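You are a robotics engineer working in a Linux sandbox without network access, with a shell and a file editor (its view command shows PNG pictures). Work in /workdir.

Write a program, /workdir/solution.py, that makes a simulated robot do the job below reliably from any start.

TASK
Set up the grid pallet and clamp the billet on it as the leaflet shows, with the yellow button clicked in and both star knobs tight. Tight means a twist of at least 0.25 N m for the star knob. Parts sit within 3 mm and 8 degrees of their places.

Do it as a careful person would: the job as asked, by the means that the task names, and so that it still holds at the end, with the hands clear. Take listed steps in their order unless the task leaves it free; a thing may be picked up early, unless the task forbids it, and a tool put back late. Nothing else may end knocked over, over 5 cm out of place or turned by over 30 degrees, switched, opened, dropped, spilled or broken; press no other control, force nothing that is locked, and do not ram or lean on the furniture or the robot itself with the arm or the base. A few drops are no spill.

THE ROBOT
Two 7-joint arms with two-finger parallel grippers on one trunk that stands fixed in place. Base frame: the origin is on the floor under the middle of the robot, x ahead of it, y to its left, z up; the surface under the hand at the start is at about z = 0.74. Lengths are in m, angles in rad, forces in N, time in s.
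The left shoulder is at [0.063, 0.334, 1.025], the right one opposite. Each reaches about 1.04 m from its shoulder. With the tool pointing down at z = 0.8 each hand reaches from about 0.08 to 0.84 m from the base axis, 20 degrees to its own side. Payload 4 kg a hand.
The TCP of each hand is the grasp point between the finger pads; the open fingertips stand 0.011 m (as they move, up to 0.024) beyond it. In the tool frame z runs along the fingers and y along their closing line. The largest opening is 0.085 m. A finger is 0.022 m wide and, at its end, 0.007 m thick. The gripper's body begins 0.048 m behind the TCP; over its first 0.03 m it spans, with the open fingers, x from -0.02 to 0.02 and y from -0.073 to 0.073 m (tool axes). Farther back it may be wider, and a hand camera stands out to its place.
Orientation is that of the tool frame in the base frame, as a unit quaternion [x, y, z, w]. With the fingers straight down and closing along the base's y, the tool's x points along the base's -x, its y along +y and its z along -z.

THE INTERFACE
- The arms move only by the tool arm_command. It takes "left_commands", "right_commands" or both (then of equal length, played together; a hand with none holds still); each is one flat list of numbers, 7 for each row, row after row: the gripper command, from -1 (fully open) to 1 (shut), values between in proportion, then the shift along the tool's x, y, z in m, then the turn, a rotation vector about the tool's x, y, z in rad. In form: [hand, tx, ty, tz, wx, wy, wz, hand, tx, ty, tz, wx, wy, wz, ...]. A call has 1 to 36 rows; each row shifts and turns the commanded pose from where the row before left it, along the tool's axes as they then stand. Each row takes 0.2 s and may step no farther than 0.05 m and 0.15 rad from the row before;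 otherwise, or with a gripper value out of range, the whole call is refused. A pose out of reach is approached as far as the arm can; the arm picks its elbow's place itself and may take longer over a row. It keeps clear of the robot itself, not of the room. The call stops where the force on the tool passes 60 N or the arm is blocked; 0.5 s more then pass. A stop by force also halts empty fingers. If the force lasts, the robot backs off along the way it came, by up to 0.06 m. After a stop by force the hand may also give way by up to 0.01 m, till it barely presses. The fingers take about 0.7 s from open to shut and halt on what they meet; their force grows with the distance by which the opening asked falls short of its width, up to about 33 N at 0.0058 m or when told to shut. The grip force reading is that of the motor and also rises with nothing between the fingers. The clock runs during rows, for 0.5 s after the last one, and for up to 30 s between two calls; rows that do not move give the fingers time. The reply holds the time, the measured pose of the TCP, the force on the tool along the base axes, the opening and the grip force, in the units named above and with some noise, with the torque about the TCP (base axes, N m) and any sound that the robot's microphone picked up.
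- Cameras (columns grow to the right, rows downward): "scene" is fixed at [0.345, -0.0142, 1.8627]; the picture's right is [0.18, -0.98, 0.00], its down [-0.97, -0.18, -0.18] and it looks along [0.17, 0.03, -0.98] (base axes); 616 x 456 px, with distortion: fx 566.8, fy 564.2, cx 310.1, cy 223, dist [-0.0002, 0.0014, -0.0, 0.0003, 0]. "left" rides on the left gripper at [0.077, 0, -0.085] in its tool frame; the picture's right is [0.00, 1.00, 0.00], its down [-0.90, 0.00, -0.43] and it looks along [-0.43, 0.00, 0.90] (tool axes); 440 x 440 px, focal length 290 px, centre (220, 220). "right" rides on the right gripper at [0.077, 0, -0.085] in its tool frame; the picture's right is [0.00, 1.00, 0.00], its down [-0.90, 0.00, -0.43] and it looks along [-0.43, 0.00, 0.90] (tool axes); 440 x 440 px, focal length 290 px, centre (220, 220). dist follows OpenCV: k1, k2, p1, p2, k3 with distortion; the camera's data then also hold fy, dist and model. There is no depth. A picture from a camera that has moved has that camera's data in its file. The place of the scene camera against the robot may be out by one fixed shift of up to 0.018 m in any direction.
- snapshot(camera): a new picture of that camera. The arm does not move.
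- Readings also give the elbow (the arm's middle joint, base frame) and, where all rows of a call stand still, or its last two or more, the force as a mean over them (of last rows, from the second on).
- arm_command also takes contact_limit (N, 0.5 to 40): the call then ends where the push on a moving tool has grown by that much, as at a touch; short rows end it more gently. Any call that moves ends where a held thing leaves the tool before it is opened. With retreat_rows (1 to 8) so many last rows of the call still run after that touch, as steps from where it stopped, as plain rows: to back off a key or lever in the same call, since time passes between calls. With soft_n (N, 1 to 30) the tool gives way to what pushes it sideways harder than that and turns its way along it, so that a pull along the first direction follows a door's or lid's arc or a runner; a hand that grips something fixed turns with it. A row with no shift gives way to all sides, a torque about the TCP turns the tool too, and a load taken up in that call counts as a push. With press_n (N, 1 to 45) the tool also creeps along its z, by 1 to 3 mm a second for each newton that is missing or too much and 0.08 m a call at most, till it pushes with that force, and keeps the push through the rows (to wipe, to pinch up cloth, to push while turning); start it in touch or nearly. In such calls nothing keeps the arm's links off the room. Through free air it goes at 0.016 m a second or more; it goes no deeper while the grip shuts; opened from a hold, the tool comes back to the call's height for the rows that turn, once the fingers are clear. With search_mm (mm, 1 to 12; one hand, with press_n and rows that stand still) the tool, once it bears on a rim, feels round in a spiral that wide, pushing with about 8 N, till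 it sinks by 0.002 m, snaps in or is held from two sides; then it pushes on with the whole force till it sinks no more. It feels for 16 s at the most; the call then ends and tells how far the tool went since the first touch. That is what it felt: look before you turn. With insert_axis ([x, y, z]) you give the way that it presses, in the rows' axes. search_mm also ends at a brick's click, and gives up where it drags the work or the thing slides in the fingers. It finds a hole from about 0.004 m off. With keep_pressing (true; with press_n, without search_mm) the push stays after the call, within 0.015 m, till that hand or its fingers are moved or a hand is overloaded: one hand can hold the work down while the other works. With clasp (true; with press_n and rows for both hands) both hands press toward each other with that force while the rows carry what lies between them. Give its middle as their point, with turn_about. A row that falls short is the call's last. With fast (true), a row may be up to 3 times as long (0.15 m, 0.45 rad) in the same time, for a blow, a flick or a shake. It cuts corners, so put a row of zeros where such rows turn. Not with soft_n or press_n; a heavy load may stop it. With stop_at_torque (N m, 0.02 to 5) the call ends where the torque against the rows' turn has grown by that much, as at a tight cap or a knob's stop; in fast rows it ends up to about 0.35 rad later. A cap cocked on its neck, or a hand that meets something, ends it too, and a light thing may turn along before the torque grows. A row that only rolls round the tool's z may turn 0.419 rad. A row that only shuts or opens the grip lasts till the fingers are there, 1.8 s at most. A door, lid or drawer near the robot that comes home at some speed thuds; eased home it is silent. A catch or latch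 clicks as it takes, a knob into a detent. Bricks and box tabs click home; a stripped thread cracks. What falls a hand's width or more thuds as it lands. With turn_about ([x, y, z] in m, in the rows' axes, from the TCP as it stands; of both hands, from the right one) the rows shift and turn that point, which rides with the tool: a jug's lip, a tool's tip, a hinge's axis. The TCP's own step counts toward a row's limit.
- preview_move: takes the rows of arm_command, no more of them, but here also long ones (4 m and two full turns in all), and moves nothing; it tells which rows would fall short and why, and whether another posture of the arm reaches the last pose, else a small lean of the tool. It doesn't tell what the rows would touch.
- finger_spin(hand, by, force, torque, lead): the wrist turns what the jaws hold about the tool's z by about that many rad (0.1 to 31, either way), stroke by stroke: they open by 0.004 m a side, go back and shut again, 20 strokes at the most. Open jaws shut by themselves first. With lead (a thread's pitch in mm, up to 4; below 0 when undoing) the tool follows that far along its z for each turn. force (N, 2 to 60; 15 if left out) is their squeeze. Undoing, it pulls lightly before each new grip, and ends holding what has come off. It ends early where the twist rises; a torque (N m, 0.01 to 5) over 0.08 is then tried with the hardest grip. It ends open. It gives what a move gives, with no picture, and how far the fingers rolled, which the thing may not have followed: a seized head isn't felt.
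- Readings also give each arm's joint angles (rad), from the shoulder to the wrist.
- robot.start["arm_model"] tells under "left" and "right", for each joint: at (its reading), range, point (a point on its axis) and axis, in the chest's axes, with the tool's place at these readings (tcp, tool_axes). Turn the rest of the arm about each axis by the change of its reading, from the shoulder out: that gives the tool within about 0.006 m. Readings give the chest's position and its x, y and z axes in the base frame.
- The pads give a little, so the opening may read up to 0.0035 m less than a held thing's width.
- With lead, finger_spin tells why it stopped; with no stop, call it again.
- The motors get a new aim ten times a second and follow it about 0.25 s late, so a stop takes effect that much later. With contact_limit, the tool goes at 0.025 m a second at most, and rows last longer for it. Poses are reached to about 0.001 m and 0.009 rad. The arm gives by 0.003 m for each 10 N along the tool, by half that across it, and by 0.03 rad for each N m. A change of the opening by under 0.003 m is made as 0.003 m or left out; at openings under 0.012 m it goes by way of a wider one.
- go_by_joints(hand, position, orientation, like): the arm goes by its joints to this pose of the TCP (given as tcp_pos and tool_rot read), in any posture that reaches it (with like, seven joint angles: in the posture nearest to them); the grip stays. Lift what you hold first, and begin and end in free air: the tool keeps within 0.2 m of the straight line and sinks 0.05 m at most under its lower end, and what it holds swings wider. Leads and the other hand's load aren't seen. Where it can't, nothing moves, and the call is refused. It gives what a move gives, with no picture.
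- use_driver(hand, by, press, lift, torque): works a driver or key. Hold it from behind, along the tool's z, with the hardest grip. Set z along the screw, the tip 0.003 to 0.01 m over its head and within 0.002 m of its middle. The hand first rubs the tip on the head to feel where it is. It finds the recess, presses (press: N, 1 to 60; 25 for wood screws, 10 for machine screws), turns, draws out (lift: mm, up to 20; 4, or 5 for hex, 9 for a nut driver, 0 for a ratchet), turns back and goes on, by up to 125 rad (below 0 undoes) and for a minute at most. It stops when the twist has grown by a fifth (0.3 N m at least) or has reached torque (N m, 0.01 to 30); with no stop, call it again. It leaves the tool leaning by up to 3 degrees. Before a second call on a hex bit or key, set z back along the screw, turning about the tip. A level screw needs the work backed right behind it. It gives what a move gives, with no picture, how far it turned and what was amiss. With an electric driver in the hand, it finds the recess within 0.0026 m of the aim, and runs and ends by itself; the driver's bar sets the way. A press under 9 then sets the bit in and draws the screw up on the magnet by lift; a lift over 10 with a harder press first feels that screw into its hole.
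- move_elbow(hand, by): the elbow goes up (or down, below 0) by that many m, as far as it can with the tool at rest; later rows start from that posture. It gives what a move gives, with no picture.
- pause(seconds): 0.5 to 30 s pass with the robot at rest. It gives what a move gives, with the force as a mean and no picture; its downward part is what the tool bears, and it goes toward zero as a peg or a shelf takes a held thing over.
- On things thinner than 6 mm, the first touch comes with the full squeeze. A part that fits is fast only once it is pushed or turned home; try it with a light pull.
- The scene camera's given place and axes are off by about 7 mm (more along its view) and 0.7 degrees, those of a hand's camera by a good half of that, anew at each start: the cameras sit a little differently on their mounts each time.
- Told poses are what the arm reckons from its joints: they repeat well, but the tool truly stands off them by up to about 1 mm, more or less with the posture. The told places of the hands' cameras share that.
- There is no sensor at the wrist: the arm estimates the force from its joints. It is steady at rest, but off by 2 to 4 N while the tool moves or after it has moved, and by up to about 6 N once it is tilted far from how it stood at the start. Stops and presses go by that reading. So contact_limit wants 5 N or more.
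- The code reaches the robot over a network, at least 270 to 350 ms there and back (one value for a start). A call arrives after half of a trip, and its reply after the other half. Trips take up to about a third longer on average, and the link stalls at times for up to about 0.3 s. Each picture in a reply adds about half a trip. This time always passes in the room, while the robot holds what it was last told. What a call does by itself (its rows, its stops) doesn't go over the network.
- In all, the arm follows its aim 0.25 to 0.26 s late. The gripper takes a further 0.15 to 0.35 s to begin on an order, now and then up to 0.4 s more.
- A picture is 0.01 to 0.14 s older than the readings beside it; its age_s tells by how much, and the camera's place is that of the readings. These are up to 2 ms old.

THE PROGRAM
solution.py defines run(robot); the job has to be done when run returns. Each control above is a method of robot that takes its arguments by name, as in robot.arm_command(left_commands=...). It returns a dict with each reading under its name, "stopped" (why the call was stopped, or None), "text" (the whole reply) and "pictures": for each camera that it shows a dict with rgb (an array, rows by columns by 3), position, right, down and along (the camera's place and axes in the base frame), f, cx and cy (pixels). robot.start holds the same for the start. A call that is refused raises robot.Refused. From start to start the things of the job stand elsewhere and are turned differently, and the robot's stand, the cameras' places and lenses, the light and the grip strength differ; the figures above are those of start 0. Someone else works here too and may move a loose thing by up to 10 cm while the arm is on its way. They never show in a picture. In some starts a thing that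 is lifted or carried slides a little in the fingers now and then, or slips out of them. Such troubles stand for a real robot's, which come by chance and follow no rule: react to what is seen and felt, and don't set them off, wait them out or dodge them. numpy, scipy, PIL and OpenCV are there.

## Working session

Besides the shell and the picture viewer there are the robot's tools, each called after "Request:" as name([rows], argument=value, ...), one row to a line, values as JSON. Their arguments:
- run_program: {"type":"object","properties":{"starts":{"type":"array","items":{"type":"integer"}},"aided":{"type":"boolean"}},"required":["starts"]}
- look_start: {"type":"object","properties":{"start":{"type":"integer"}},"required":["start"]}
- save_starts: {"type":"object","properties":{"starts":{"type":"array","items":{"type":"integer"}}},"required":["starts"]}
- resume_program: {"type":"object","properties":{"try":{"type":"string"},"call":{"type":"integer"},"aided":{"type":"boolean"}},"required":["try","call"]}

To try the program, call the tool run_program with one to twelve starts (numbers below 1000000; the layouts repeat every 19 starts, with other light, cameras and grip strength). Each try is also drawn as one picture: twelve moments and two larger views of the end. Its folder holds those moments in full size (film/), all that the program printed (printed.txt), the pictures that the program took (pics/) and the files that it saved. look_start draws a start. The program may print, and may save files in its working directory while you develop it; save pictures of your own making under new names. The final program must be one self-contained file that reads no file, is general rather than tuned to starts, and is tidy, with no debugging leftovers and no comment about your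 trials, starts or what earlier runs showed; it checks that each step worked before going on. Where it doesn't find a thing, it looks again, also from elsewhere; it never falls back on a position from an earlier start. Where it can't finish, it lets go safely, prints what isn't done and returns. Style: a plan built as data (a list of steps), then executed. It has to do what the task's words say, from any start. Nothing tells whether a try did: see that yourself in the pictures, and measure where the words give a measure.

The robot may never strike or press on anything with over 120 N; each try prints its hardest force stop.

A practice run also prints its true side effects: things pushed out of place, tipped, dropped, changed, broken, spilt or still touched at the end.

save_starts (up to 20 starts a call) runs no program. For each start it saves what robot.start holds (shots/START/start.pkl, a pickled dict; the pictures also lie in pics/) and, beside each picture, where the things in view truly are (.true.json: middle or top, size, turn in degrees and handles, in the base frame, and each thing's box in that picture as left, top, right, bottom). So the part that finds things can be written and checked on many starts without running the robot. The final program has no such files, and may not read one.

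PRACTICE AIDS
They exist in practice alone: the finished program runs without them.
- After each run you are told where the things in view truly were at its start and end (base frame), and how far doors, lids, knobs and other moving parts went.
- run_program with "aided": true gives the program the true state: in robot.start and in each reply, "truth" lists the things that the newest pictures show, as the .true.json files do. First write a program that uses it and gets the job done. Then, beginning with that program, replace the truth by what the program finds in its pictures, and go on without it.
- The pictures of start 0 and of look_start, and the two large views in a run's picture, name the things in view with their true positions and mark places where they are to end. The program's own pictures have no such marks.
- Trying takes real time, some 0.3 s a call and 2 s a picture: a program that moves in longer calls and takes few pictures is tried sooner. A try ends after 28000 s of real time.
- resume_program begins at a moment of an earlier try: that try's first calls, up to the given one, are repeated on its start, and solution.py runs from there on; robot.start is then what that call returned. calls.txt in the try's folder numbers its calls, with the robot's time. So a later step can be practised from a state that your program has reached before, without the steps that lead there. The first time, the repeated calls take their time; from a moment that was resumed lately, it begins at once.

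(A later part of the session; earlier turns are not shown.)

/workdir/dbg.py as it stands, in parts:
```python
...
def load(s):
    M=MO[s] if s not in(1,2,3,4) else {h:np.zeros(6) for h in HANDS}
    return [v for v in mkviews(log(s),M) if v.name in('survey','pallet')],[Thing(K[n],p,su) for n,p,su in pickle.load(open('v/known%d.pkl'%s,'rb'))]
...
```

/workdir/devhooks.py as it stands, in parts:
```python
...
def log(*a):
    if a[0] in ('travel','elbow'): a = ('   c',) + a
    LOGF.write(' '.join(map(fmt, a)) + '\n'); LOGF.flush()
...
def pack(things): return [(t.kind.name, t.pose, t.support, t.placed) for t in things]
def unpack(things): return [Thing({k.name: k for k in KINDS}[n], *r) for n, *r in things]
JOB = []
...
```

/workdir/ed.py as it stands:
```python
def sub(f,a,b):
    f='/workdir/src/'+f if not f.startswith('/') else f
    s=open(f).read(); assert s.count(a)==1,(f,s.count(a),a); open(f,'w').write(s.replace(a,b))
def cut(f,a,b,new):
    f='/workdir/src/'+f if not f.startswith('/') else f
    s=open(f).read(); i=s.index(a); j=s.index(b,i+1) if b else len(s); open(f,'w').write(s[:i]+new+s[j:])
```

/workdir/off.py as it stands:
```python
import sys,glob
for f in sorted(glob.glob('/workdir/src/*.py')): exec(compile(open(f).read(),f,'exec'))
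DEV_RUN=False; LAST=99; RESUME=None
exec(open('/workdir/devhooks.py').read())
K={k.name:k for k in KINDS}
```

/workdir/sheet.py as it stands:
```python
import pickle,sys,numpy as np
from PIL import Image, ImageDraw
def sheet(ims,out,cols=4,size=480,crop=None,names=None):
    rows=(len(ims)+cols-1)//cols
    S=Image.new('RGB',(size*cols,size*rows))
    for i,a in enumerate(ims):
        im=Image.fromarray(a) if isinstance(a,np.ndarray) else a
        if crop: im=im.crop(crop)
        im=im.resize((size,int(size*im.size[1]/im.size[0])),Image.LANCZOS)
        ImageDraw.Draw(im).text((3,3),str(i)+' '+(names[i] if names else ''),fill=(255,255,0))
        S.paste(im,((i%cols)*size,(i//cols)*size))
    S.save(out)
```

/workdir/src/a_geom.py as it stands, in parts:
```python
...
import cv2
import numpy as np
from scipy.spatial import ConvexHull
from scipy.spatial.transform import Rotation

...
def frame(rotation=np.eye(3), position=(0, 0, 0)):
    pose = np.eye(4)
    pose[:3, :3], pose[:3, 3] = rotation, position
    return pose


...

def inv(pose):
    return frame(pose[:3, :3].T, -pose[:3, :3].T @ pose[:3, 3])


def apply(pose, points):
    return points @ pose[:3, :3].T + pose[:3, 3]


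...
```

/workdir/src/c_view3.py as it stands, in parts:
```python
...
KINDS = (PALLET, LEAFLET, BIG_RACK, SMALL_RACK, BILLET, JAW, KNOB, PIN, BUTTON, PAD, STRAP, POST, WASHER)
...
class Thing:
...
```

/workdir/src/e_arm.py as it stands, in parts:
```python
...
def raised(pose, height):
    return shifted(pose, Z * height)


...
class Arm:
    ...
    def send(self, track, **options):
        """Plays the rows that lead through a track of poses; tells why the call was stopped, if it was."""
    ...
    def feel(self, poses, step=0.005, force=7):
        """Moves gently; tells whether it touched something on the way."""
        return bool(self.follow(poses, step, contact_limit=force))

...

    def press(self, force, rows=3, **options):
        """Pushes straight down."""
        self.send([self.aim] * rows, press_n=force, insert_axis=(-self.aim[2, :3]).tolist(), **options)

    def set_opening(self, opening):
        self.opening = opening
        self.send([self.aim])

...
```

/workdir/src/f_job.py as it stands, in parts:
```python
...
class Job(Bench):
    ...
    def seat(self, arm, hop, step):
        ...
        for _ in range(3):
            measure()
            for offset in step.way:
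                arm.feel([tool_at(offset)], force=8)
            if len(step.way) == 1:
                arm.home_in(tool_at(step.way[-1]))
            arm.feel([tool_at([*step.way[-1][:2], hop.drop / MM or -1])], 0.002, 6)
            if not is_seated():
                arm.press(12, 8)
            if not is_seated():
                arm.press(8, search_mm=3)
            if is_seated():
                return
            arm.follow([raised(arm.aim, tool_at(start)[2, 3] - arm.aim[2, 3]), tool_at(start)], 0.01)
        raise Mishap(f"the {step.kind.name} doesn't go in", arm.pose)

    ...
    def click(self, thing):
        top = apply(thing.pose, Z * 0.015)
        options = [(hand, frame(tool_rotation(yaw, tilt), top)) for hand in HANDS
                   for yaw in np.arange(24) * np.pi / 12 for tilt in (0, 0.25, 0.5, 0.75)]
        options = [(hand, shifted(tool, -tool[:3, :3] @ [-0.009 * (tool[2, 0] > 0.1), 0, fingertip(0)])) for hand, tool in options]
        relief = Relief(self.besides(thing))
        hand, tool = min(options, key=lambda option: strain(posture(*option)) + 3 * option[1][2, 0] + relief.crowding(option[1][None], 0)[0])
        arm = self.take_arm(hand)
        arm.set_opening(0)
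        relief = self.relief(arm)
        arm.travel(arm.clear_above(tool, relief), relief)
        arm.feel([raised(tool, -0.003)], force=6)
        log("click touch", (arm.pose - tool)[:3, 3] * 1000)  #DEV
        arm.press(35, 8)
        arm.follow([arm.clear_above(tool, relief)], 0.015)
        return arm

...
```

```bash
cd /workdir; cat src/d_reach.py; cat build.py ed.py
```

```text
# ---------------------------------------------------------------- reach and clearance

SHOULDER = {"left": np.array([0.06, 0.33, 1.025]), "right": np.array([0.06, -0.33, 1.025])}
JOINT_SIGNS = {"left": np.array([-1, 1, 1, 1, 1, 1, 1]), "right": np.array([1, 1, -1, 1, -1, 1, -1])}
UPPER_ARM, FOREARM, WRIST_TO_TCP = 0.4208, 0.3143, 0.3095
# For each joint: the lowest angle in use, the easy range, and the highest angle in use.
JOINT_RANGES = np.array([[-1.5, -1.1, 1.1, 1.5], [-1.0, -0.5, 1.6, 2.0], [-1.0, -0.5, 0.5, 1.0],
                         [0.28, 0.75, 2.15, 2.45], [-1.9, -1.1, 1.1, 1.9], [0.25, 0.55, 1.65, 1.95],
                         [-2.8, -2.0, 2.0, 2.8]]).T


def posture(hand, tools):
    """The joint angles for poses of the tool, with the elbow on top."""
    wrist = tools[..., :3, 3] - WRIST_TO_TCP * tools[..., :3, 2] - SHOULDER[hand]
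    span = np.linalg.norm(wrist, axis=-1)
    swing = np.arctan2(wrist[..., 1], wrist[..., 0])
    bend = np.arccos(((span ** 2 - UPPER_ARM ** 2 - FOREARM ** 2) / (2 * UPPER_ARM * FOREARM)).clip(-1, 1))
    slope = np.arccos(wrist[..., 2] / span) + np.arctan2(UPPER_ARM * np.sin(bend), FOREARM + UPPER_ARM * np.cos(bend))
    side = np.stack([-np.sin(swing), np.cos(swing), 0 * swing], -1)
    along = np.stack([np.sin(slope) * np.cos(swing), np.sin(slope) * np.sin(swing), np.cos(slope)], -1)
    relative = np.stack([np.cross(side, along), side, along], -2) @ tools[..., :3, :3]
    return np.stack([swing, slope - bend, 0 * swing, bend, np.arctan2(relative[..., 1, 2], relative[..., 0, 2]),
                     np.arccos(relative[..., 2, 2].clip(-1, 1)),
                     np.arctan2(-relative[..., 2, 1], relative[..., 2, 0])], -1)


def strain(angles):
    """0 for an easy posture, rising toward the ends of the joints' ranges and infinite beyond."""
    lowest, low, high, highest = JOINT_RANGES
    excess = np.maximum((low - angles) / (low - lowest), (angles - high) / (highest - high)).clip(0)
    return np.where(excess.max(-1) > 1, np.inf, (excess ** 2).sum(-1))


@cache
def hand_points(*openings):
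    """Points all over the hand at these openings (mm), in the tool frame."""
    points = []
    for opening in openings:
        for index, corners in enumerate(gripper(opening * MM)):
            sides = corners[[4, 2, 1]] - corners[0]
            counts = np.ceil(np.linalg.norm(sides, axis=1) / MM / (7 if index < PIECES_IN_VIEW else 11)).astype(int)
            grid = np.indices(counts + 1).reshape(3, -1).T / counts
            points.append(corners[0] + grid[((grid == 0) | (grid == 1)).any(1)] @ sides)
    return np.unique(np.concatenate(points), axis=0)


def pinch_points(width):
    """The points of the hand while it closes on a thing of that width."""
    return hand_points(round(width / MM), round(opening_for(width) / MM))


class Relief:
    """The height of all that stands on the table in cells of 1 mm, each thing widened by each of the margins."""
    CORNER, CELLS = np.array([0.1, -0.8]), np.array([1000, 1500])
    MARGINS = (2, 4, 7, 14)

    def __init__(self, things, floor=TABLE_Z):
        height = np.full(self.CELLS, floor, np.float32)
        for thing in things:
            for solid in thing.shape.solids:
                corners = apply(thing.pose, solid.corners)
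                outline = cv2.convexHull(self.cells(corners)[:, ::-1].astype(np.int32))
                mask = cv2.fillConvexPoly(np.zeros(self.CELLS, np.uint8), outline, 1)
                if thing.kind is LEAFLET:
                    cv2.polylines(mask, [outline], True, 1, 8)
                    corners = corners + 0.03 * Z
                cells = np.nonzero(mask)
                roofs = np.array([plane for plane in hull_planes(corners) if plane[2] > 0.2])
                places = self.CORNER + np.transpose(cells) * MM
                top = (-(places @ roofs[:, :2].T + roofs[:, 3]) / roofs[:, 2]).min(1)
                height[cells] = np.maximum(height[cells], top.clip(None, corners[:, 2].max()))
        self.heights = np.stack([cv2.dilate(height, cv2.getStructuringElement(cv2.MORPH_ELLIPSE, (2 * margin + 1,) * 2))
                                 for margin in self.MARGINS])

    def cells(self, points):
        return ((points[..., :2] - self.CORNER) / MM + 0.5).astype(int).clip(0, self.CELLS - 1)

    def gaps(self, poses, points):
        """For each pose and margin, the least height of the points over the relief."""
        gaps, heights = np.zeros((len(poses), len(self.MARGINS))), self.heights.reshape(len(self.MARGINS), -1)
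        poses, points = np.float32(poses), np.float32(np.r_[points.T, np.ones((1, len(points)))])
        batch = 1 + 30000 // points.shape[1]
        for first in range(0, len(poses), batch):
            x, y, z = np.moveaxis(poses[first:first + batch, :3] @ points, 1, 0)
            row, column = (((along - np.float32(corner)) / MM + 0.5).clip(0, count - 1).astype(int)
                           for along, corner, count in zip((x, y), self.CORNER, self.CELLS))
            gaps[first:first + batch] = (z - heights.take(row * self.CELLS[1] + column, axis=1)).min(-1).T
        return gaps

    def crowding(self, tools, width):
        """What it costs to have the hand there, round a thing of that width; infinite where there is no room."""
        gaps = self.gaps(tools, pinch_points(width)[::13])
        hopeful = gaps[:, 0] >= 1.5 * MM
        gaps[hopeful] = self.gaps(tools[hopeful], pinch_points(width))
        tight = ((3 * MM - gaps[:, :3]) / (1.5 * MM)).clip(0, 1)
        blind = self.gaps(tools, np.linspace(0.25, 0.9, 16)[:, None] * CAMERA[:3, 3])[:, 1] < 0
        return np.where(gaps[:, 0] < 1.5 * MM, np.inf, tight @ [0.3, 0.8, 0.3] + 0.6 * blind)


def opening_for(width):
    return min(width + 8 * MM, FULL_OPENING)
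"""build.py [final] [last=N] [resume=run/stateNN.pkl]"""
import glob,sys,pickle,re
a=dict(x.split('=') if '=' in x else (x,1) for x in sys.argv[1:])
src=''.join(open(f).read() for f in sorted(glob.glob('/workdir/src/*.py')))
if 'final' in a:
    out=[];ded=False
    for l in src.split('\n'):
        if l.endswith('#DEV'): ded=l.strip().startswith('if not job.things'); continue
        out.append(l[4:] if ded else l); ded=False
    src=re.sub(r'\n{4,}','\n\n\n','\n'.join(out))
else:
    res=open(a['resume'],'rb').read() if 'resume' in a else None
    if res: print('call',pickle.loads(res)['call'])
    src+='\nDEV_RUN=True\nLAST=%s\nMAXM=%s\nMAXT=%s\nRESUME=%r\n'%(a.get('last',99),a.get('maxm',4),a.get('maxt',1800),res)+open('/workdir/devhooks.py').read()
open('/workdir/solution.py','w').write(src); compile(src,'s','exec')
def sub(f,a,b):
    f='/workdir/src/'+f if not f.startswith('/') else f
    s=open(f).read(); assert s.count(a)==1,(f,s.count(a),a); open(f,'w').write(s.replace(a,b))
def cut(f,a,b,new):
    f='/workdir/src/'+f if not f.startswith('/') else f
    s=open(f).read(); i=s.index(a); j=s.index(b,i+1) if b else len(s); open(f,'w').write(s[:i]+new+s[j:])
```

```bash
cd /workdir; export OMP_NUM_THREADS=1 OPENBLAS_NUM_THREADS=1; python3 - <<'E'
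from ed import *
cut('a_geom.py','def inv(pose):','def apply(','')
sub('a_geom.py','import numpy as np\n','import numpy as np\nfrom numpy.linalg import inv, norm\n')
import glob,re
for f in glob.glob('src/*.py'):
    s=open(f).read(); open(f,'w').write(s.replace('np.linalg.norm','norm'))
cut('e_arm.py','    def press(self','    def set_opening','''    def feel_round(self):
        """Pushes straight down and feels for a hole nearby."""
        self.send([self.aim] * 3, press_n=8, search_mm=3, insert_axis=(-self.aim[2, :3]).tolist())

''')
sub('f_job.py','''                arm.press(12, 8)
''','''                arm.feel([raised(arm.aim, -0.012)], 0.001, 12)
''')
sub('f_job.py','arm.press(8, search_mm=3)','arm.feel_round()')
sub('f_job.py','''        arm.feel([raised(tool, -0.003)], force=6)
        log("click touch", (arm.pose - tool)[:3, 3] * 1000)  #DEV
        arm.press(35, 8)
''','''        arm.feel([raised(tool, -0.003)], force=6)
        log("click touch", (arm.pose - tool)[:3, 3] * 1000)  #DEV
        arm.feel([raised(arm.aim, -0.03)], 0.0015, 28)
''')
sub('/workdir/devhooks.py',"def unpack(things): return [Thing({k.name: k for k in KINDS}[n], *r) for n, *r in things]","def unpack(things): return [Thing({k.name: k for k in KINDS}[n], frame(Rotation.from_matrix(p[:3, :3]).as_matrix(), p[:3, 3]), *r) for n, p, *r in things]")
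E
python3 build.py maxm=3 maxt=1500 resume=runs/015_start2/state09.pkl; sed -n '255,262p' runs/015_start2/calls.txt | cut -c1-150
```

```text
call 258
255 481.3 s arm_command
256 483.2 s arm_command
257 485.0 s arm_command
258 485.3 s snapshot
259 489.7 s move_elbow
260 492.7 s arm_command
261 493.0 s snapshot
262 495.6 s move_elbow
```

Request:
resume_program(try="015_start2", call=258)

```text
start 2: the program ran to its end; ended at 1335 s after 303 calls; force stops 0; side effects: none; picture: runs/016_start2/film.png
truly, at the start (base frame, m): grid pallet middle [0.569, -0.073, 0.788], turned -92.0 degrees; rest pad middle [0.435, 0.15, 0.751], turned -173.0 degrees; rest pad middle [0.484, 0.243, 0.751], turned 73.0 degrees; rest pad middle [0.34, 0.082, 0.751], turned -16.0 degrees; rest pad middle [0.402, 0.014, 0.751], turned 65.0 degrees; stop pin middle [0.351, -0.256, 0.76], turned -126.0 degrees; stop pin middle [0.689, -0.292, 0.76], turned -16.0 degrees; stop pin middle [0.6, -0.229, 0.76], turned 38.0 degrees; heel post middle [0.485, 0.297, 0.764], turned 37.0 degrees; heel post middle [0.339, 0.039, 0.764], turned -36.0 degrees; aluminium billet middle [0.397, -0.109, 0.752], turned -159.0 degrees; side jaw middle [0.738, -0.397, 0.755], turned -22.0 degrees; strap clamp middle [0.515, 0.113, 0.747], turned 120.0 degrees; thick washer middle [0.739, 0.208, 0.744], turned -58.0 degrees; strap clamp middle [0.811, 0.153, 0.747], turned 53.0 degrees; thick washer middle [0.543, 0.384, 0.744], turned -60.0 degrees
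truly, at the end (base frame, m): grid pallet middle [0.569, -0.073, 0.788], turned -92.0 degrees; stop pin middle [0.542, -0.011, 0.775], turned 13.0 degrees; stop pin middle [0.599, -0.105, 0.775], turned -17.0 degrees; stop pin middle [0.602, -0.045, 0.775], turned -6.0 degrees; heel post middle [0.566, -0.163, 0.778], turned -37.0 degrees; heel post middle [0.574, 0.017, 0.777], turned -33.0 degrees; aluminium billet middle [0.563, -0.072, 0.789], turned 88.0 degrees; side jaw middle [0.516, -0.071, 0.773], turned -92.0 degrees; strap clamp middle [0.574, -0.009, 0.808], turned 87.0 degrees; thick washer middle [0.567, -0.132, 0.82], turned -79.0 degrees; strap clamp middle [0.568, -0.136, 0.808], turned -91.0 degrees; thick washer middle [0.573, -0.013, 0.819], turned -105.0 degrees; star knob middle [0.354, -0.369, 0.751], turned 35.0 degrees; star knob middle [0.572, -0.013, 0.835], turned 38.0 degrees; data button middle [0.627, -0.165, 0.768], turned -63.0 degrees; jaw holder middle [0.43, -0.38, 0.751], turned -90.0 degrees
side jaw on C1 and E1: the right hand didn't get there: out of reach
strap clamp on F3: the left hand didn't get there: out of reach
strap clamp on F3: the strap clamp slipped out of the fingers
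```

```bash
cd /workdir; grep -v '^   c' runs/016_start2/log.txt | uniq | cut -c1-170; grep -n spin runs/016_start2/log.txt | cut -c1-700
```

```text
STEP 9 call 259 real 0
HOP c259 button G5 right last cost 9.8 from [ 0.589 -0.48   0.75 ] [-71. -40.  -0.] to [ 0.626 -0.166  0.764] [108.  50.   0.] w20
 fit#0 sight button s0.76 d [-0.6 -0.3 -0.1] r [0.  0.  0.9]
 fit#1 held button s0.57 d [-0.7 -0.1 -0.2] r [0.  0.3 0. ]
 fit#2 pallet pallet s0.91 d [ 1.5 -0.3  0.1] r [-0.1  0.1  0.3]
 fit#3 held button s0.57 d [-0. -0.  0.] r [ 0. -0.  0.]
 fit#4 pallet pallet s0.93 d [0.1 0.2 0.3] r [ 0. -0.  0.]
seated at [-0.535  0.225  4.25 ]
click touch [ 0.04   0.267 -3.329]
 fit#5 pallet pallet s0.94 d [-0.7 -0.8  0.1] r [ 0.1 -0.1 -0.2]
 fit#6 placed button s0.70 d [-0.2  0.   0. ] r [0.  0.  2.1]
STEP 10 call 285 real 72
HOP c285 billet the pads left last cost 3.1 from [ 0.397 -0.11   0.751] [21.  0. -0.] to [ 0.563 -0.075  0.777] [-92.  -0.  -0.] w58
 fit#7 sight billet s0.88 d [-2.1  1.3 -0.6] r [-0.4  0.1 -0.3]
 fit#8 held billet s0.86 d [ 0.5  0.1 -0.1] r [ 0.2 -0.2  0.1]
 fit#9 pallet pallet s0.95 d [-0.4  2.4 -0.3] r [ 0.1 -0.1 -0.1]
 fit#10 held billet s0.86 d [ 0.  0. -0.] r [ 0.2 -0.1  0. ]
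 fit#11 pallet pallet s0.95 d [-0.2  0.1  0.2] r [ 0. -0.  0.]
seated at [ 0.805  0.333 -0.102]
 fit#12 pallet pallet s0.93 d [ 0.1 -0.1 -0.2] r [-0.1  0.  -0. ]
 fit#13 placed billet s0.79 d [ 0.4  1.  -0.7] r [-0.   0.  -0.3]
STEP 11 call 308 real 137
HOP c308 side jaw C1 and E1 right stop cost 8.7 from [ 0.738 -0.398  0.755] [-113.   -2.    0.] to [ 0.404 -0.054  0.751] [ 90. -46.   0.] w84
MISHAP the right hand didn't get there: out of reach
HOP c317 side jaw C1 and E1 right stop cost 8.9 from [ 0.738 -0.398  0.755] [67. 12. -0.] to [0.489 0.295 0.751] [120.  56.  -0.] w84
 fit#14 sight side jaw s0.82 d [ 0.6 -0.5 -0.4] r [-0.2  0.   0.1]
 fit#15 held first side jaw s0.67 d [-1.8 -0.1  2.1] r [-0.1  0.1  0.2]
 fit#16 held side jaw s0.67 d [-1.8 -0.1  2.1] r [-0.1  0.1  0.2]
HOP c335 side jaw C1 and E1 left last cost 3.9 from [0.484 0.304 0.754] [120. -24.   0.] to [ 0.51  -0.07   0.764] [-2. 10.  0.] w84
 fit#17 sight side jaw s0.88 d [ 0.1 -1.  -0.5] r [ 0.2  0.1 -0.8]
 fit#18 held side jaw s0.77 d [ 0.1  0.  -0.6] r [ 0.1 -1.3 -0. ]
 fit#19 pallet pallet s0.90 d [-1.2 -0.3 -0.7] r [-0.   0.2  0.1]
 fit#20 held side jaw s0.75 d [ 0.1 -0.  -0.1] r [ 0.1 -0.2  0. ]
 fit#21 pallet pallet s0.89 d [ 0.3 -0.1  0.3] r [ 0.  -0.1  0. ]
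seated at [ 0.368 -0.218  0.41 ]
 fit#22 pallet pallet s0.77 d [-0.1 -0.1 -0.1] r [-0.   0.1 -0. ]
 fit#23 placed side jaw s0.89 d [-0.   0.  -0.2] r [-0.   0.  -0.1]
STEP 12 call 363 real 275
HOP c363 strap clamp B3 right last cost 3.2 from [0.514 0.112 0.746] [120.   0.  -0.] to [ 0.571 -0.013  0.8  ] [88.  0.  0.] w24
 fit#24 sight strap clamp s0.80 d [ 1.9 -0.7  1.1] r [ 0.4  0.2 -0.4]
 fit#25 held strap clamp s0.74 d [ 0.3 -0.1  0.6] r [-0.   0.3  0. ]
 fit#26 pallet pallet s0.91 d [ 2.3 -1.6  0.4] r [ 0.   0.1 -0. ]
 fit#27 held strap clamp s0.74 d [-0.1  0.   0.3] r [ 0.  -0.3  0. ]
 fit#28 pallet pallet s0.90 d [-0.2 -0.2  0. ] r [-0.   0.  -0.1]
seated at [-0.323 -0.25  -0.029]
 fit#29 pallet pallet s0.91 d [0.2 0.2 0. ] r [0. 0. 0.]
 fit#30 placed strap clamp s0.79 d [ 0.8 -1.  -0.9] r [ 0.  0. -0.]
STEP 13 call 388 real 339
HOP c388 strap clamp F3 left stop cost 8.6 from [0.809 0.154 0.745] [-37.  20.  -0.] to [ 0.498 -0.275  0.74 ] [-30.  20.   0.] w77
 fit#31 sight strap clamp s0.86 d [0.6 0.5 0.1] r [-0.4 -0.5  0.1]
MISHAP the left hand didn't get there: out of reach
 fit#32 held strap clamp s0.60 d [0.4 0.2 0.7] r [-0.   0.5  0.1]
HOP c407 strap clamp F3 left stop cost 8.6 from [0.809 0.153 0.744] [-37.  20.   0.] to [ 0.497 -0.274  0.74 ] [-60.  20.   0.] w77
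 fit#33 sight strap clamp s0.85 d [-0.8  0.9  1.3] r [-0.2 -0.4 -0.2]
 fit#34 held strap clamp s0.61 d [0.  0.1 0.5] r [-0.1  1.   0. ]
HOP c421 strap clamp F3 right last cost 3.2 from [ 0.5   -0.272  0.747] [30. -0.  0.] to [ 0.569 -0.135  0.801] [-92.  -0.  -0.] w24
 fit#35 sight strap clamp s0.75 d [ 0.9 -2.1  0.1] r [ 0.4 -0.6 -0.1]
MISHAP the strap clamp slipped out of the fingers
search strap clamp [ 0.501 -0.275  0.793] lacking 0 [32, 33, 34]
   strap clamp [ 0.499 -0.272  0.747] tilt 0 yaw -154 s0.83
HOP c441 strap clamp F3 right last cost 3.2 from [ 0.499 -0.272  0.747] [26.  0.  0.] to [ 0.569 -0.135  0.801] [-92.  -0.  -0.] w24
 fit#36 sight strap clamp s0.73 d [ 0.2 -0.7  0. ] r [ 0.4 -0.7 -0.4]
 fit#37 held strap clamp s0.67 d [-0.9 -0.1  0.3] r [ 0.  -2.3 -0. ]
 fit#38 pallet pallet s0.93 d [-0.9  0.3  0.2] r [-0.1 -0.1  0.1]
 fit#39 held strap clamp s0.73 d [-0.1  0.   0.7] r [ 0.   1.8 -0.1]
 fit#40 pallet pallet s0.93 d [-0.  -0.1 -0.2] r [ 0.1 -0.1 -0. ]
seated at [ 0.702  0.214 17.447]
seated at [0.102 0.314 5.147]
seated at [ 0.502  2.014 -0.253]
 fit#41 pallet pallet s0.93 d [-0.3 -0.1 -0.1] r [-0.1 -0.1 -0. ]
 fit#42 placed strap clamp s0.79 d [ 0.4  0.8 -1. ] r [-0.   0.   1.2]
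STEP 14 call 464 real 636
HOP c464 washer B3 left last cost 5.7 from [0.542 0.385 0.744] [-90.   0.  -0.] to [ 0.572 -0.014  0.815] [-122.    0.   -0.] w22
 fit#43 sight washer s0.90 d [ 2.   0.2 -0.5] r [ 0.1 -0.  -1.1]
 fit#44 held washer s0.65 d [0.1 0.3 0.1] r [0.  0.9 0. ]
 fit#45 pallet pallet s0.90 d [0.7 1.8 0. ] r [ 0.  -0.1 -0. ]
 fit#46 held washer s0.64 d [ 0.1 -0.   0. ] r [0.  0.5 0. ]
 fit#47 pallet pallet s0.94 d [-0.3 -0.  -0.1] r [ 0. -0. -0.]
seated at [ 0.328 -0.221  0.416]
 fit#48 pallet pallet s0.94 d [ 0.1 -0.1 -0. ] r [ 0. -0. -0.]
 fit#49 placed washer s0.71 d [ 0.5 -0.6  0.3] r [ 0.  -0.  -0.3]
STEP 15 call 490 real 691
HOP c490 washer F3 left last cost 6.0 from [0.737 0.208 0.743] [-10.  -0.  -0.] to [ 0.568 -0.133  0.814] [-32.   0.   0.] w22
 fit#50 sight washer s0.91 d [ 0.8 -0.3  0.3] r [-0.  -0.1  0.6]
 fit#51 held washer s0.67 d [ 0.3 -0.   0. ] r [-0.  -0.5 -0. ]
 fit#52 pallet pallet s0.94 d [-1.2  0.3  0.2] r [-0.   0.2 -0. ]
 fit#53 held washer s0.63 d [ 0.1  0.1 -0.1] r [ 0.  -0.5  0. ]
 fit#54 pallet pallet s0.94 d [ 0. -0.  0.] r [ 0.   0.1 -0. ]
seated at [ 0.075 -0.027 -0.32 ]
 fit#55 pallet pallet s0.94 d [ 0.1 -0.2  0.1] r [0. 0. 0.]
 fit#56 placed washer s0.73 d [-0.   0.5  0.2] r [0.  0.  0.1]
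STEP 16 call 511 real 732
HOP c511 star knob B3 right last cost 3.1 from [ 0.494 -0.479  0.751] [-82.  -0.  -0.] to [ 0.572 -0.013  0.835] [148.   0.   0.] w35
 fit#57 sight star knob s0.92 d [-0.8 -0.  -0.7] r [-0.1 -0.1 -0. ]
 fit#58 held star knob s0.70 d [-1.2 -0.1 -0. ] r [-0.1 -0.   0.1]
 fit#59 pallet pallet s0.92 d [ 1.6 -1.1 -0.3] r [-0.1  0.1  0.1]
 fit#60 held star knob s0.75 d [-0.2 -0.   0.2] r [-0.1 -0.2  0.1]
 fit#61 pallet pallet s0.94 d [ 0.1 -0.   0.1] r [-0.  -0.1  0. ]
seated at [ 0.694 -0.47  -0.943]
STEP 17 call 534 real 1226
HOP c534 star knob F3 right last cost 3.4 from [ 0.706 -0.058  0.751] [111.   0.   0.] to [ 0.569 -0.134  0.835] [28. -0.  0.] w35
 fit#62 sight star knob s0.91 d [ 1.2  0.2 -0.7] r [-0.  -0.1 -0.2]
 fit#63 held star knob s0.76 d [0.1 0.  0.4] r [-0.   0.4  0. ]
 fit#64 pallet pallet s0.90 d [-0.4 -1.1  0.3] r [ 0.1  0.  -0. ]
 fit#65 held star knob s0.76 d [-0.  -0.   0.1] r [-0. -0. -0.]
 fit#66 pallet pallet s0.91 d [-0.   0.1  0.1] r [ 0.1 -0.  -0. ]
seated at [-0.822  0.548 -0.568]
END real 1315
379:   c529 t1106 r n0 {'spin': 1} err [0. 0. 0.] [0 0 0] F [-0.  0.  3.] w49.2 q [ 0.8  0.9 -0.6  1.2  0.5  1.2  2.9] fingers rolled: 17.802 | strokes: 6
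380:   c530 t1168 r n0 {'spin': 1} err [0. 0. 0.] [0 0 0] F [1. 1. 3.] w49.2 q [ 0.8  0.9 -0.6  1.2  0.5  1.2  2.9] fingers rolled: 12.566 | strokes: 5
381:   c531 t1230 r n0 {'spin': 1} err [0. 0. 0.] [0 0 0] F [0. 0. 2.] w49.2 q [ 0.8  0.9 -0.6  1.2  0.5  1.2  2.9] fingers rolled: 12.566 | strokes: 5
382:   c532 t1257 r n0 {'spin': 1} err [0. 0. 0.] [0 0 0] F [1. 2. 2.] w49.2 q [ 0.6  0.9 -0.1  1.2  0.1  1.1  0.9] fingers rolled: 1.658 | strokes: 3 | stopped: the twist at the wrist rose to the torque asked for
410:   c551 t1313 r n0 {'spin': 1} err [0. 0. 0.] [0 0 0] F [1. 1. 4.] w0.0 q [ 0.5  0.7 -0.3  1.4  0.2  1.   0.1] fingers rolled: 3.491 | strokes: 2 | stopped: the grip shut on nothing
```

View /workdir/runs/016_start2/film.png

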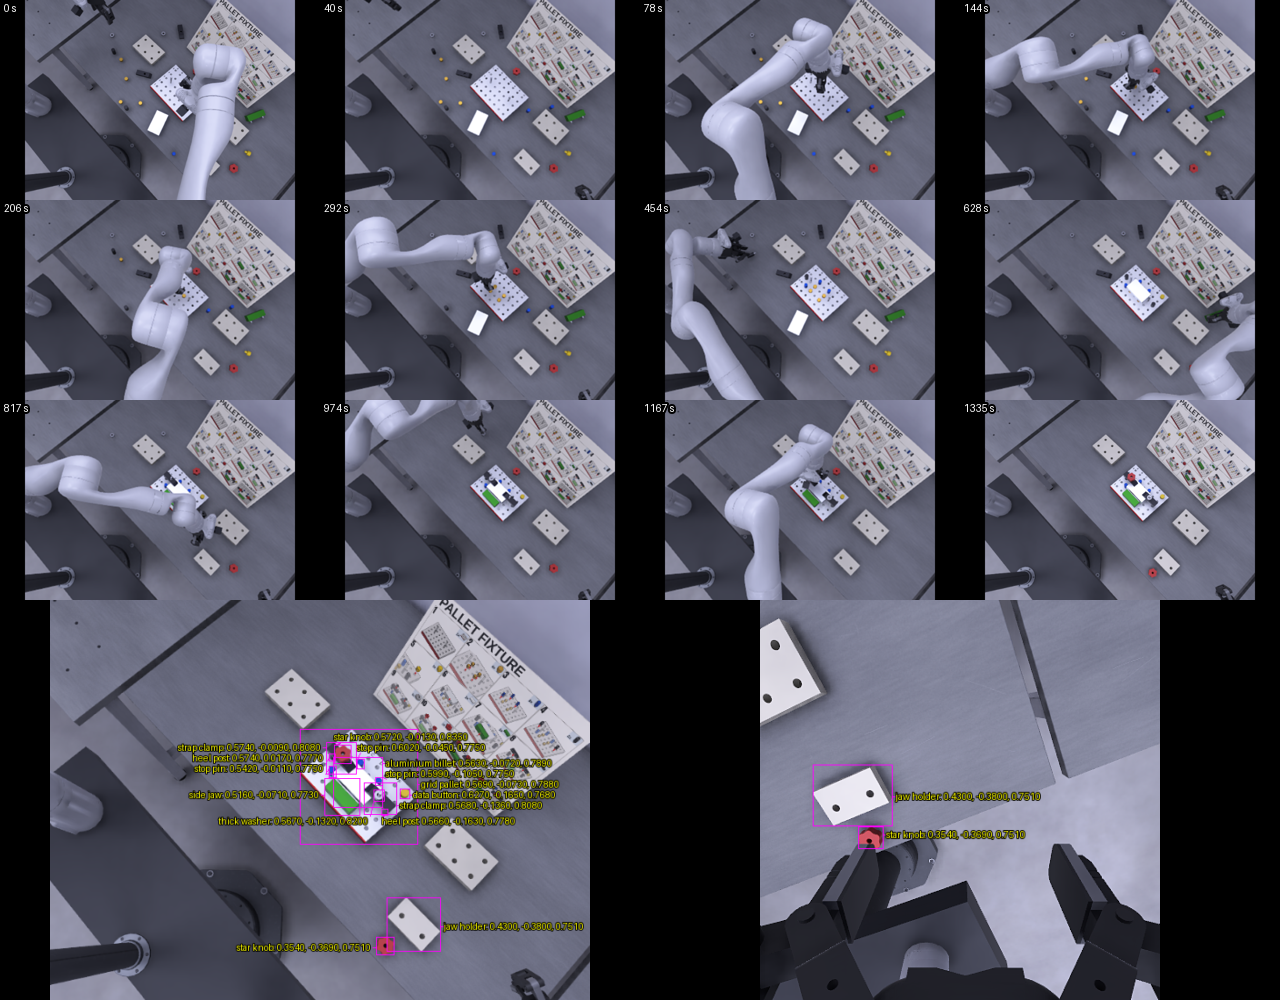

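```bash
cd /workdir; sed -n '369,378p;383,385p;400,413p' runs/016_start2/log.txt | grep -v 'fit#' | cut -c1-170; grep -n -B4 'MISHAP' runs/016_start2/log.txt | cut -c1-220; sed -n '/STEP 9/,/STEP 10/p' runs/016_start2/log.txt | tail -12 | cut -c1-180
```

```text
   c525 t1036 r n3 {'contact_limit': 7} err [ 0.3 -0.4  0.2] [ 7  4 -7] F [2. 1. 1.] w32.8 q [ 0.2  1.   1.   1.1 -0.8  1.3 -1.6] 
   c527 t1038 r n1 {'contact_limit': 8} err [-0.3 -0.1 -0.3] [ 6  1 -8] F [2. 1. 1.] w32.8 q [ 0.2  1.   1.   1.1 -0.8  1.3 -1.6] 
   c528 t1039 r n2 {'contact_limit': 6} err [ 0.7 -0.5  0.1] [ 6  1 -8] F [1. 1. 2.] w32.8 q [ 0.2  1.   0.9  1.1 -0.8  1.3 -1.6] 
seated at [ 0.694 -0.47  -0.943]
seated at [ 0.694 -0.47  -0.943]
seated at [ 0.694 -0.47  -0.943]
   c533 t1259 r n1  err [0.1 0.  0. ] [0 0 0] F [1. 2. 2.] w58.0 q [ 0.6  0.9 -0.1  1.2  0.1  1.1  0.9] 
   c534 t1260 r n2  err [ 0.1  0.3 -0.2] [0 0 0] F [1. 2. 2.] w58.0 q [ 0.6  0.8 -0.1  1.1  0.1  1.2  0.9] 
STEP 17 call 534 real 1226
   c547 t1285 r n3 {'contact_limit': 7} err [ 0.9  0.5 -0. ] [1 1 0] F [1. 1. 1.] w32.8 q [ 0.5  0.7 -0.3  1.4  0.2  1.1 -0.3] 
   c549 t1287 r n1 {'contact_limit': 8} err [ 0.1 -0.3 -0.2] [0 2 0] F [1. 1. 2.] w32.8 q [ 0.5  0.7 -0.3  1.4  0.2  1.  -0.3] 
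   c550 t1288 r n2 {'contact_limit': 6} err [-0.8  0.5  0.4] [0 2 0] F [1. 1. 4.] w32.8 q [ 0.5  0.7 -0.3  1.4  0.2  1.  -0.3] 
seated at [-0.822  0.548 -0.568]
seated at [-0.822  0.548 -0.568]
seated at [-0.822  0.548 -0.568]
   c551 t1313 r n0 {'spin': 1} err [0. 0. 0.] [0 0 0] F [1. 1. 4.] w0.0 q [ 0.5  0.7 -0.3  1.4  0.2  1.   0.1] fingers rolled: 3.491 | strokes: 2 | stopped: the grip shut
   c552 t1314 r n1  err [0. 0. 0.] [0 0 0] F [1. 1. 3.] w10.0 q [ 0.5  0.7 -0.3  1.4  0.2  1.   0.1] 
   c553 t1316 r n3  err [-0.1  0.2  0.5] [0 0 0] F [1. 1. 4.] w10.0 q [ 0.5  0.7 -0.3  1.4  0.2  1.1  0.1] 
   c travel 27 1.350 0.000
81-   c elbow [ 0.281  1.004 -0.407  0.784 -0.106  1.356  1.52 ]
82-   c travel 13 0.903 0.047
83-   c315 t606 r n8  err [1.9 0.4 4.5] [ 5 -7  3] F [-1.  1.  4.] w85.2 q [-0.   1.1 -0.2  0.8  0.3  1.3  1.7] 
84-   c316 t607 r n1  err [-1.7  0.4 -4.7] [-1  3  3] F [-0.  1.  0.] w85.2 q [-0.   1.1 -0.3  0.8  0.3  1.3  1.7] 
85:MISHAP the right hand didn't get there: out of reach
--
197-   c elbow [-0.14   1.117 -0.066  0.826 -0.138  0.885  0.548]
198-   c travel 29 1.606 0.065
199-   c400 t780 l n18  err [ 1.  -1.9  4.2] [-7 -6 -1] F [ 1. -3. -2.] w76.0 q [-1.1  1.   0.3  1.  -0.1  0.8 -0.4] 
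200-   c401 t781 l n1  err [-0.5  2.  -3.6] [4 4 0] F [ 0. -3. -2.] w76.0 q [-1.1  1.1  0.2  1.  -0.1  0.8 -0.4] 
201:MISHAP the left hand didn't get there: out of reach
--
236-   c429 t843 r n3 {'contact_limit': 7} err [-0.1 -0.6 -0.2] [-4  9 -7] F [-1. -0.  2.] w33.6 q [ 0.4  0.7 -0.4  1.9  0.4  0.6 -0.8] 
237-   c430 t845 r n1  err [-0.1 -0.1  0.1] [-2 10 -7] F [-1.  0.  2.] w24.0 q [ 0.4  0.7 -0.4  1.9  0.4  0.6 -0.8] 
238-   c431 t846 r n3  err [-0.  -0.3  0.7] [-4  9 -7] F [-1. -1.  1.] w24.4 q [ 0.4  0.7 -0.4  1.9  0.4  0.6 -0.8] 
239-   c432 t847 r n3  err [ -0.3  -0.1 -30.4] [-4  9 -7] F [-1. -1.  2.] w0.0 q [ 0.4  0.7 -0.4  1.9  0.4  0.6 -0.8] row 1 (right hand): the held thing left the tool
240:MISHAP the strap clamp slipped out of the fingers
   c278 t524 r n3  err [ 0.1 -0.5  0. ] [ 5 -4  2] F [1. 0. 1.] w29.6 q [-0.5  1.5  1.4  0.9 -0.5  1.4 -1.6] 
   c279 t526 r n1  err [-0.1 -0.2 -0.3] [ 5 -4  2] F [1. 0. 1.] w0.0 q [-0.5  1.5  1.4  0.9 -0.5  1.4 -1.6] 
   c elbow [-0.197  1.176  0.192  0.969  0.611  1.44  -2.199]
   c travel 31 1.581 0.003
   c281 t534 r n15  err [-0.1 -0.4 -0.2] [-2 -4  4] F [1. 0. 0.] w0.0 q [ 0.6  1.  -0.7  1.3  0.6  1.2 -0.2] 
   c282 t536 r n4 {'contact_limit': 6} err [ 0.   0.3 -0.3] [-2 -4  6] F [-1.  2.  1.] w0.0 q [ 0.6  1.  -0.7  1.3  0.7  1.1 -0.2] heard: snap
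click touch [ 0.04   0.267 -3.329]
   c283 t540 r n21 {'contact_limit': 28} err [ 0.2 -0.1 29.9] [-2 -4  6] F [-1.  2.  4.] w0.0 q [ 0.6  1.  -0.7  1.3  0.7  1.1 -0.2] row 14 (right hand): touch
   c284 t541 r n2  err [ 0.4  0.4 -0.7] [-2 -4  6] F [-2.  1.  1.] w0.0 q [ 0.6  1.  -0.7  1.3  0.6  1.1 -0.1] 
 fit#5 pallet pallet s0.94 d [-0.7 -0.8  0.1] r [ 0.1 -0.1 -0.2]
 fit#6 placed button s0.70 d [-0.2  0.   0. ] r [0.  0.  2.1]
STEP 10 call 285 real 72
```

```bash
cd /workdir; export OMP_NUM_THREADS=1 OPENBLAS_NUM_THREADS=1; SZ=370 python3 fv.py 016_start2 60 61 65 66 6 13 23 42
```

```text
(no output)
```

View /workdir/v/a.png

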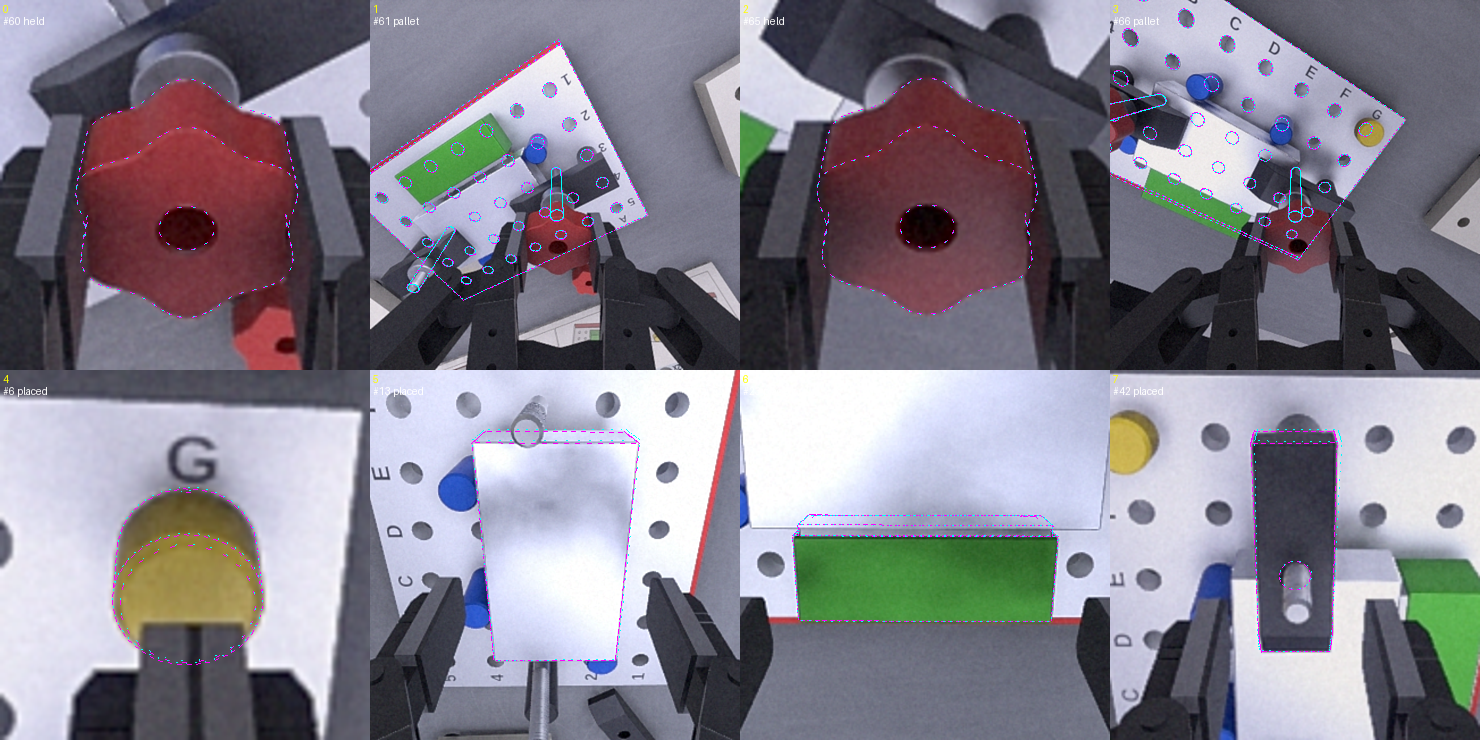

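```bash
cd /workdir; grep -n -E '^(52[4-9]|53[01]) ' runs/016_start2/calls.txt; python3 - <<'E'
import pickle
st=pickle.load(open('shots/2/start.pkl','rb'))
for h in ('left','right'):
    m=st['arm_model'][h]; print(h, [j['range'] for j in m['joints']] if 'joints' in m else m.keys())
E
cat > solution.py <<'E'
import numpy as np
def run(robot):
    def show(tag, r):
        extra=[l for l in r['text'].split('\n') if not l.startswith(('left_','right_','time_s','chest','left j','right j'))]
        print(tag, 't%.0f'%r['time_s'], np.round(np.array(r['right_tcp_pos'])*1000,1), 'F', np.round(r['right_force'],1), 'T', np.round(r['right_ft_torque'],2), 'w%.1f'%(r['right_width']*1000), 'q7 %.2f'%r['right_joint angles'][6], ' | '.join(extra)[:160])
        return r
    def cmd(tag, rows, **k): return show(tag, robot.arm_command(right_commands=[x for r in rows for x in r], **k))
    cmd('still', [[1,0,0,0,0,0,0]]*2)
    cmd('down', [[1,0,0,0.001,0,0,0]]*14, contact_limit=6)
    cmd('still', [[1,0,0,0,0,0,0]]*2)
    cmd('back', [[1,0,0,0,0,0,-0.35]]*3, press_n=5)
    for i in range(6):
        cmd('fwd', [[1,0,0,0,0,0,0.3]]*3, press_n=5)
    cmd('still', [[1,0,0,0,0,0,0]]*2)
    cmd('pull', [[1,0,0,-0.001,0,0,0]]*10, contact_limit=8)
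    cmd('still', [[1,0,0,0,0,0,0]]*2)
    robot.snapshot(camera='right')
E
```

```text
524:524 1034.4 s snapshot
525:525 1036.2 s arm_command
526:526 1036.6 s snapshot
527:527 1038.1 s arm_command
528:528 1039.3 s arm_command
529:529 1106.0 s finger_spin
530:530 1167.5 s finger_spin
531:531 1230.0 s finger_spin
left dict_keys(['at', 'range', 'point', 'axis', 'slides', 'tcp', 'tool_axes'])
right dict_keys(['at', 'range', 'point', 'axis', 'slides', 'tcp', 'tool_axes'])
```

Request:
resume_program(try="016_start2", call=527)

```text
start 2: the program ran to its end; ended at 1070 s after 14 calls; force stops 0; side effects: none; picture: runs/017_start2/film.png
truly, at the start (base frame, m): grid pallet middle [0.569, -0.073, 0.788], turned -92.0 degrees; rest pad middle [0.435, 0.15, 0.751], turned -173.0 degrees; rest pad middle [0.484, 0.243, 0.751], turned 73.0 degrees; rest pad middle [0.34, 0.082, 0.751], turned -16.0 degrees; rest pad middle [0.402, 0.014, 0.751], turned 65.0 degrees; stop pin middle [0.351, -0.256, 0.76], turned -126.0 degrees; stop pin middle [0.689, -0.292, 0.76], turned -16.0 degrees; stop pin middle [0.6, -0.229, 0.76], turned 38.0 degrees; heel post middle [0.485, 0.297, 0.764], turned 37.0 degrees; heel post middle [0.339, 0.039, 0.764], turned -36.0 degrees; aluminium billet middle [0.397, -0.109, 0.752], turned -159.0 degrees; side jaw middle [0.738, -0.397, 0.755], turned -22.0 degrees; strap clamp middle [0.515, 0.113, 0.747], turned 120.0 degrees; thick washer middle [0.739, 0.208, 0.744], turned -58.0 degrees; strap clamp middle [0.811, 0.153, 0.747], turned 53.0 degrees; thick washer middle [0.543, 0.384, 0.744], turned -60.0 degrees
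truly, at the end (base frame, m): grid pallet middle [0.569, -0.073, 0.788], turned -92.0 degrees; stop pin middle [0.542, -0.011, 0.775], turned 13.0 degrees; stop pin middle [0.6, -0.105, 0.775], turned -17.0 degrees; stop pin middle [0.602, -0.045, 0.775], turned -6.0 degrees; heel post middle [0.566, -0.163, 0.778], turned -37.0 degrees; aluminium billet middle [0.564, -0.073, 0.789], turned 88.0 degrees; side jaw middle [0.516, -0.071, 0.783], turned -92.0 degrees; strap clamp middle [0.573, -0.01, 0.808], turned 88.0 degrees; strap clamp middle [0.827, 0.169, 0.747], turned 52.0 degrees; thick washer middle [0.543, 0.384, 0.744], turned -60.0 degrees; star knob middle [0.706, -0.056, 0.751], turned -69.0 degrees; star knob middle [0.494, -0.478, 0.751], turned -142.0 degrees; data button middle [0.627, -0.165, 0.768], turned -63.0 degrees; pin holder middle [0.62, 0.19, 0.751], turned -90.0 degrees; leaflet middle [0.854, -0.144, 0.873], turned -93.0 degrees; pin holder middle [0.62, -0.35, 0.751], turned -90.0 degrees
still t1044 [574.7 -13.1 896.3] F [0.  1.3 3.6] T [-0.34  0.   -0.21] w0.0 q7 1.56 
down t1047 [574.7 -13.1 882. ] F [0.  1.6 2.7] T [-0.38  0.05 -0.03] w0.0 q7 1.55 
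still t1049 [574.7 -13.  882.3] F [0.  1.5 2.7] T [-0.36  0.04 -0.03] w0.0 q7 1.55 
back t1051 [574.6 -14.  875.5] F [0.8 0.1 3.3] T [-0.12  0.08  0.03] w0.0 q7 2.53 
fwd t1053 [574.2 -13.3 871.1] F [-1.2 -0.1  3.3] T [-0.14 -0.22 -0.19] w0.0 q7 1.70 
fwd t1055 [574.5 -13.1 866.1] F [0.2 2.2 1.7] T [-0.46 -0.14 -0.08] w0.0 q7 0.88 
fwd t1058 [574.7 -12.8 860.1] F [1.4 0.8 3. ] T [-0.26  0.13 -0.16] w0.0 q7 0.08 
fwd t1060 [574.8 -14.  860. ] F [ 0.4 -1.6  6.1] T [-0.07 -0.21 -0.09] w0.0 q7 -0.71 
fwd t1062 [574.7 -12.8 859.9] F [-0.6 -0.1  4.6] T [-0.15 -0.25 -0.11] w0.0 q7 -1.48 
fwd t1064 [575.5 -13.3 860.1] F [ 1.8 -0.8  7.5] T [-0.32  0.15  0.14] w0.0 q7 -2.25 
still t1066 [575.5 -13.2 860.1] F [ 1.8 -0.7  7.6] T [-0.31  0.16  0.15] w0.0 q7 -2.25 
pull t1068 [574.2 -12.9 869.2] F [0.4 1.9 2.9] T [-0.36  0.05  0.01] w0.0 q7 -2.25 
still t1070 [574.1 -12.9 868.7] F [0.5 1.9 3. ] T [-0.37  0.06  0.02] w0.0 q7 -2.25
```

```bash
cd /workdir; python3 - <<'E'
import pickle
st=pickle.load(open('shots/2/start.pkl','rb'))
for h in ('left','right'):
    m=st['arm_model'][h]; print(h, m['range'])
E
```

```text
left [[-3.05433, 3.05433], [-2.19911, 2.19911], [-3.05433, 3.05433], [0.03491, 2.53073], [-3.05433, 3.05433], [-2.04204, 2.04204], [-3.05433, 3.05433]]
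right [[-3.05433, 3.05433], [-2.19911, 2.19911], [-3.05433, 3.05433], [0.03491, 2.53073], [-3.05433, 3.05433], [-2.04204, 2.04204], [-3.05433, 3.05433]]
```

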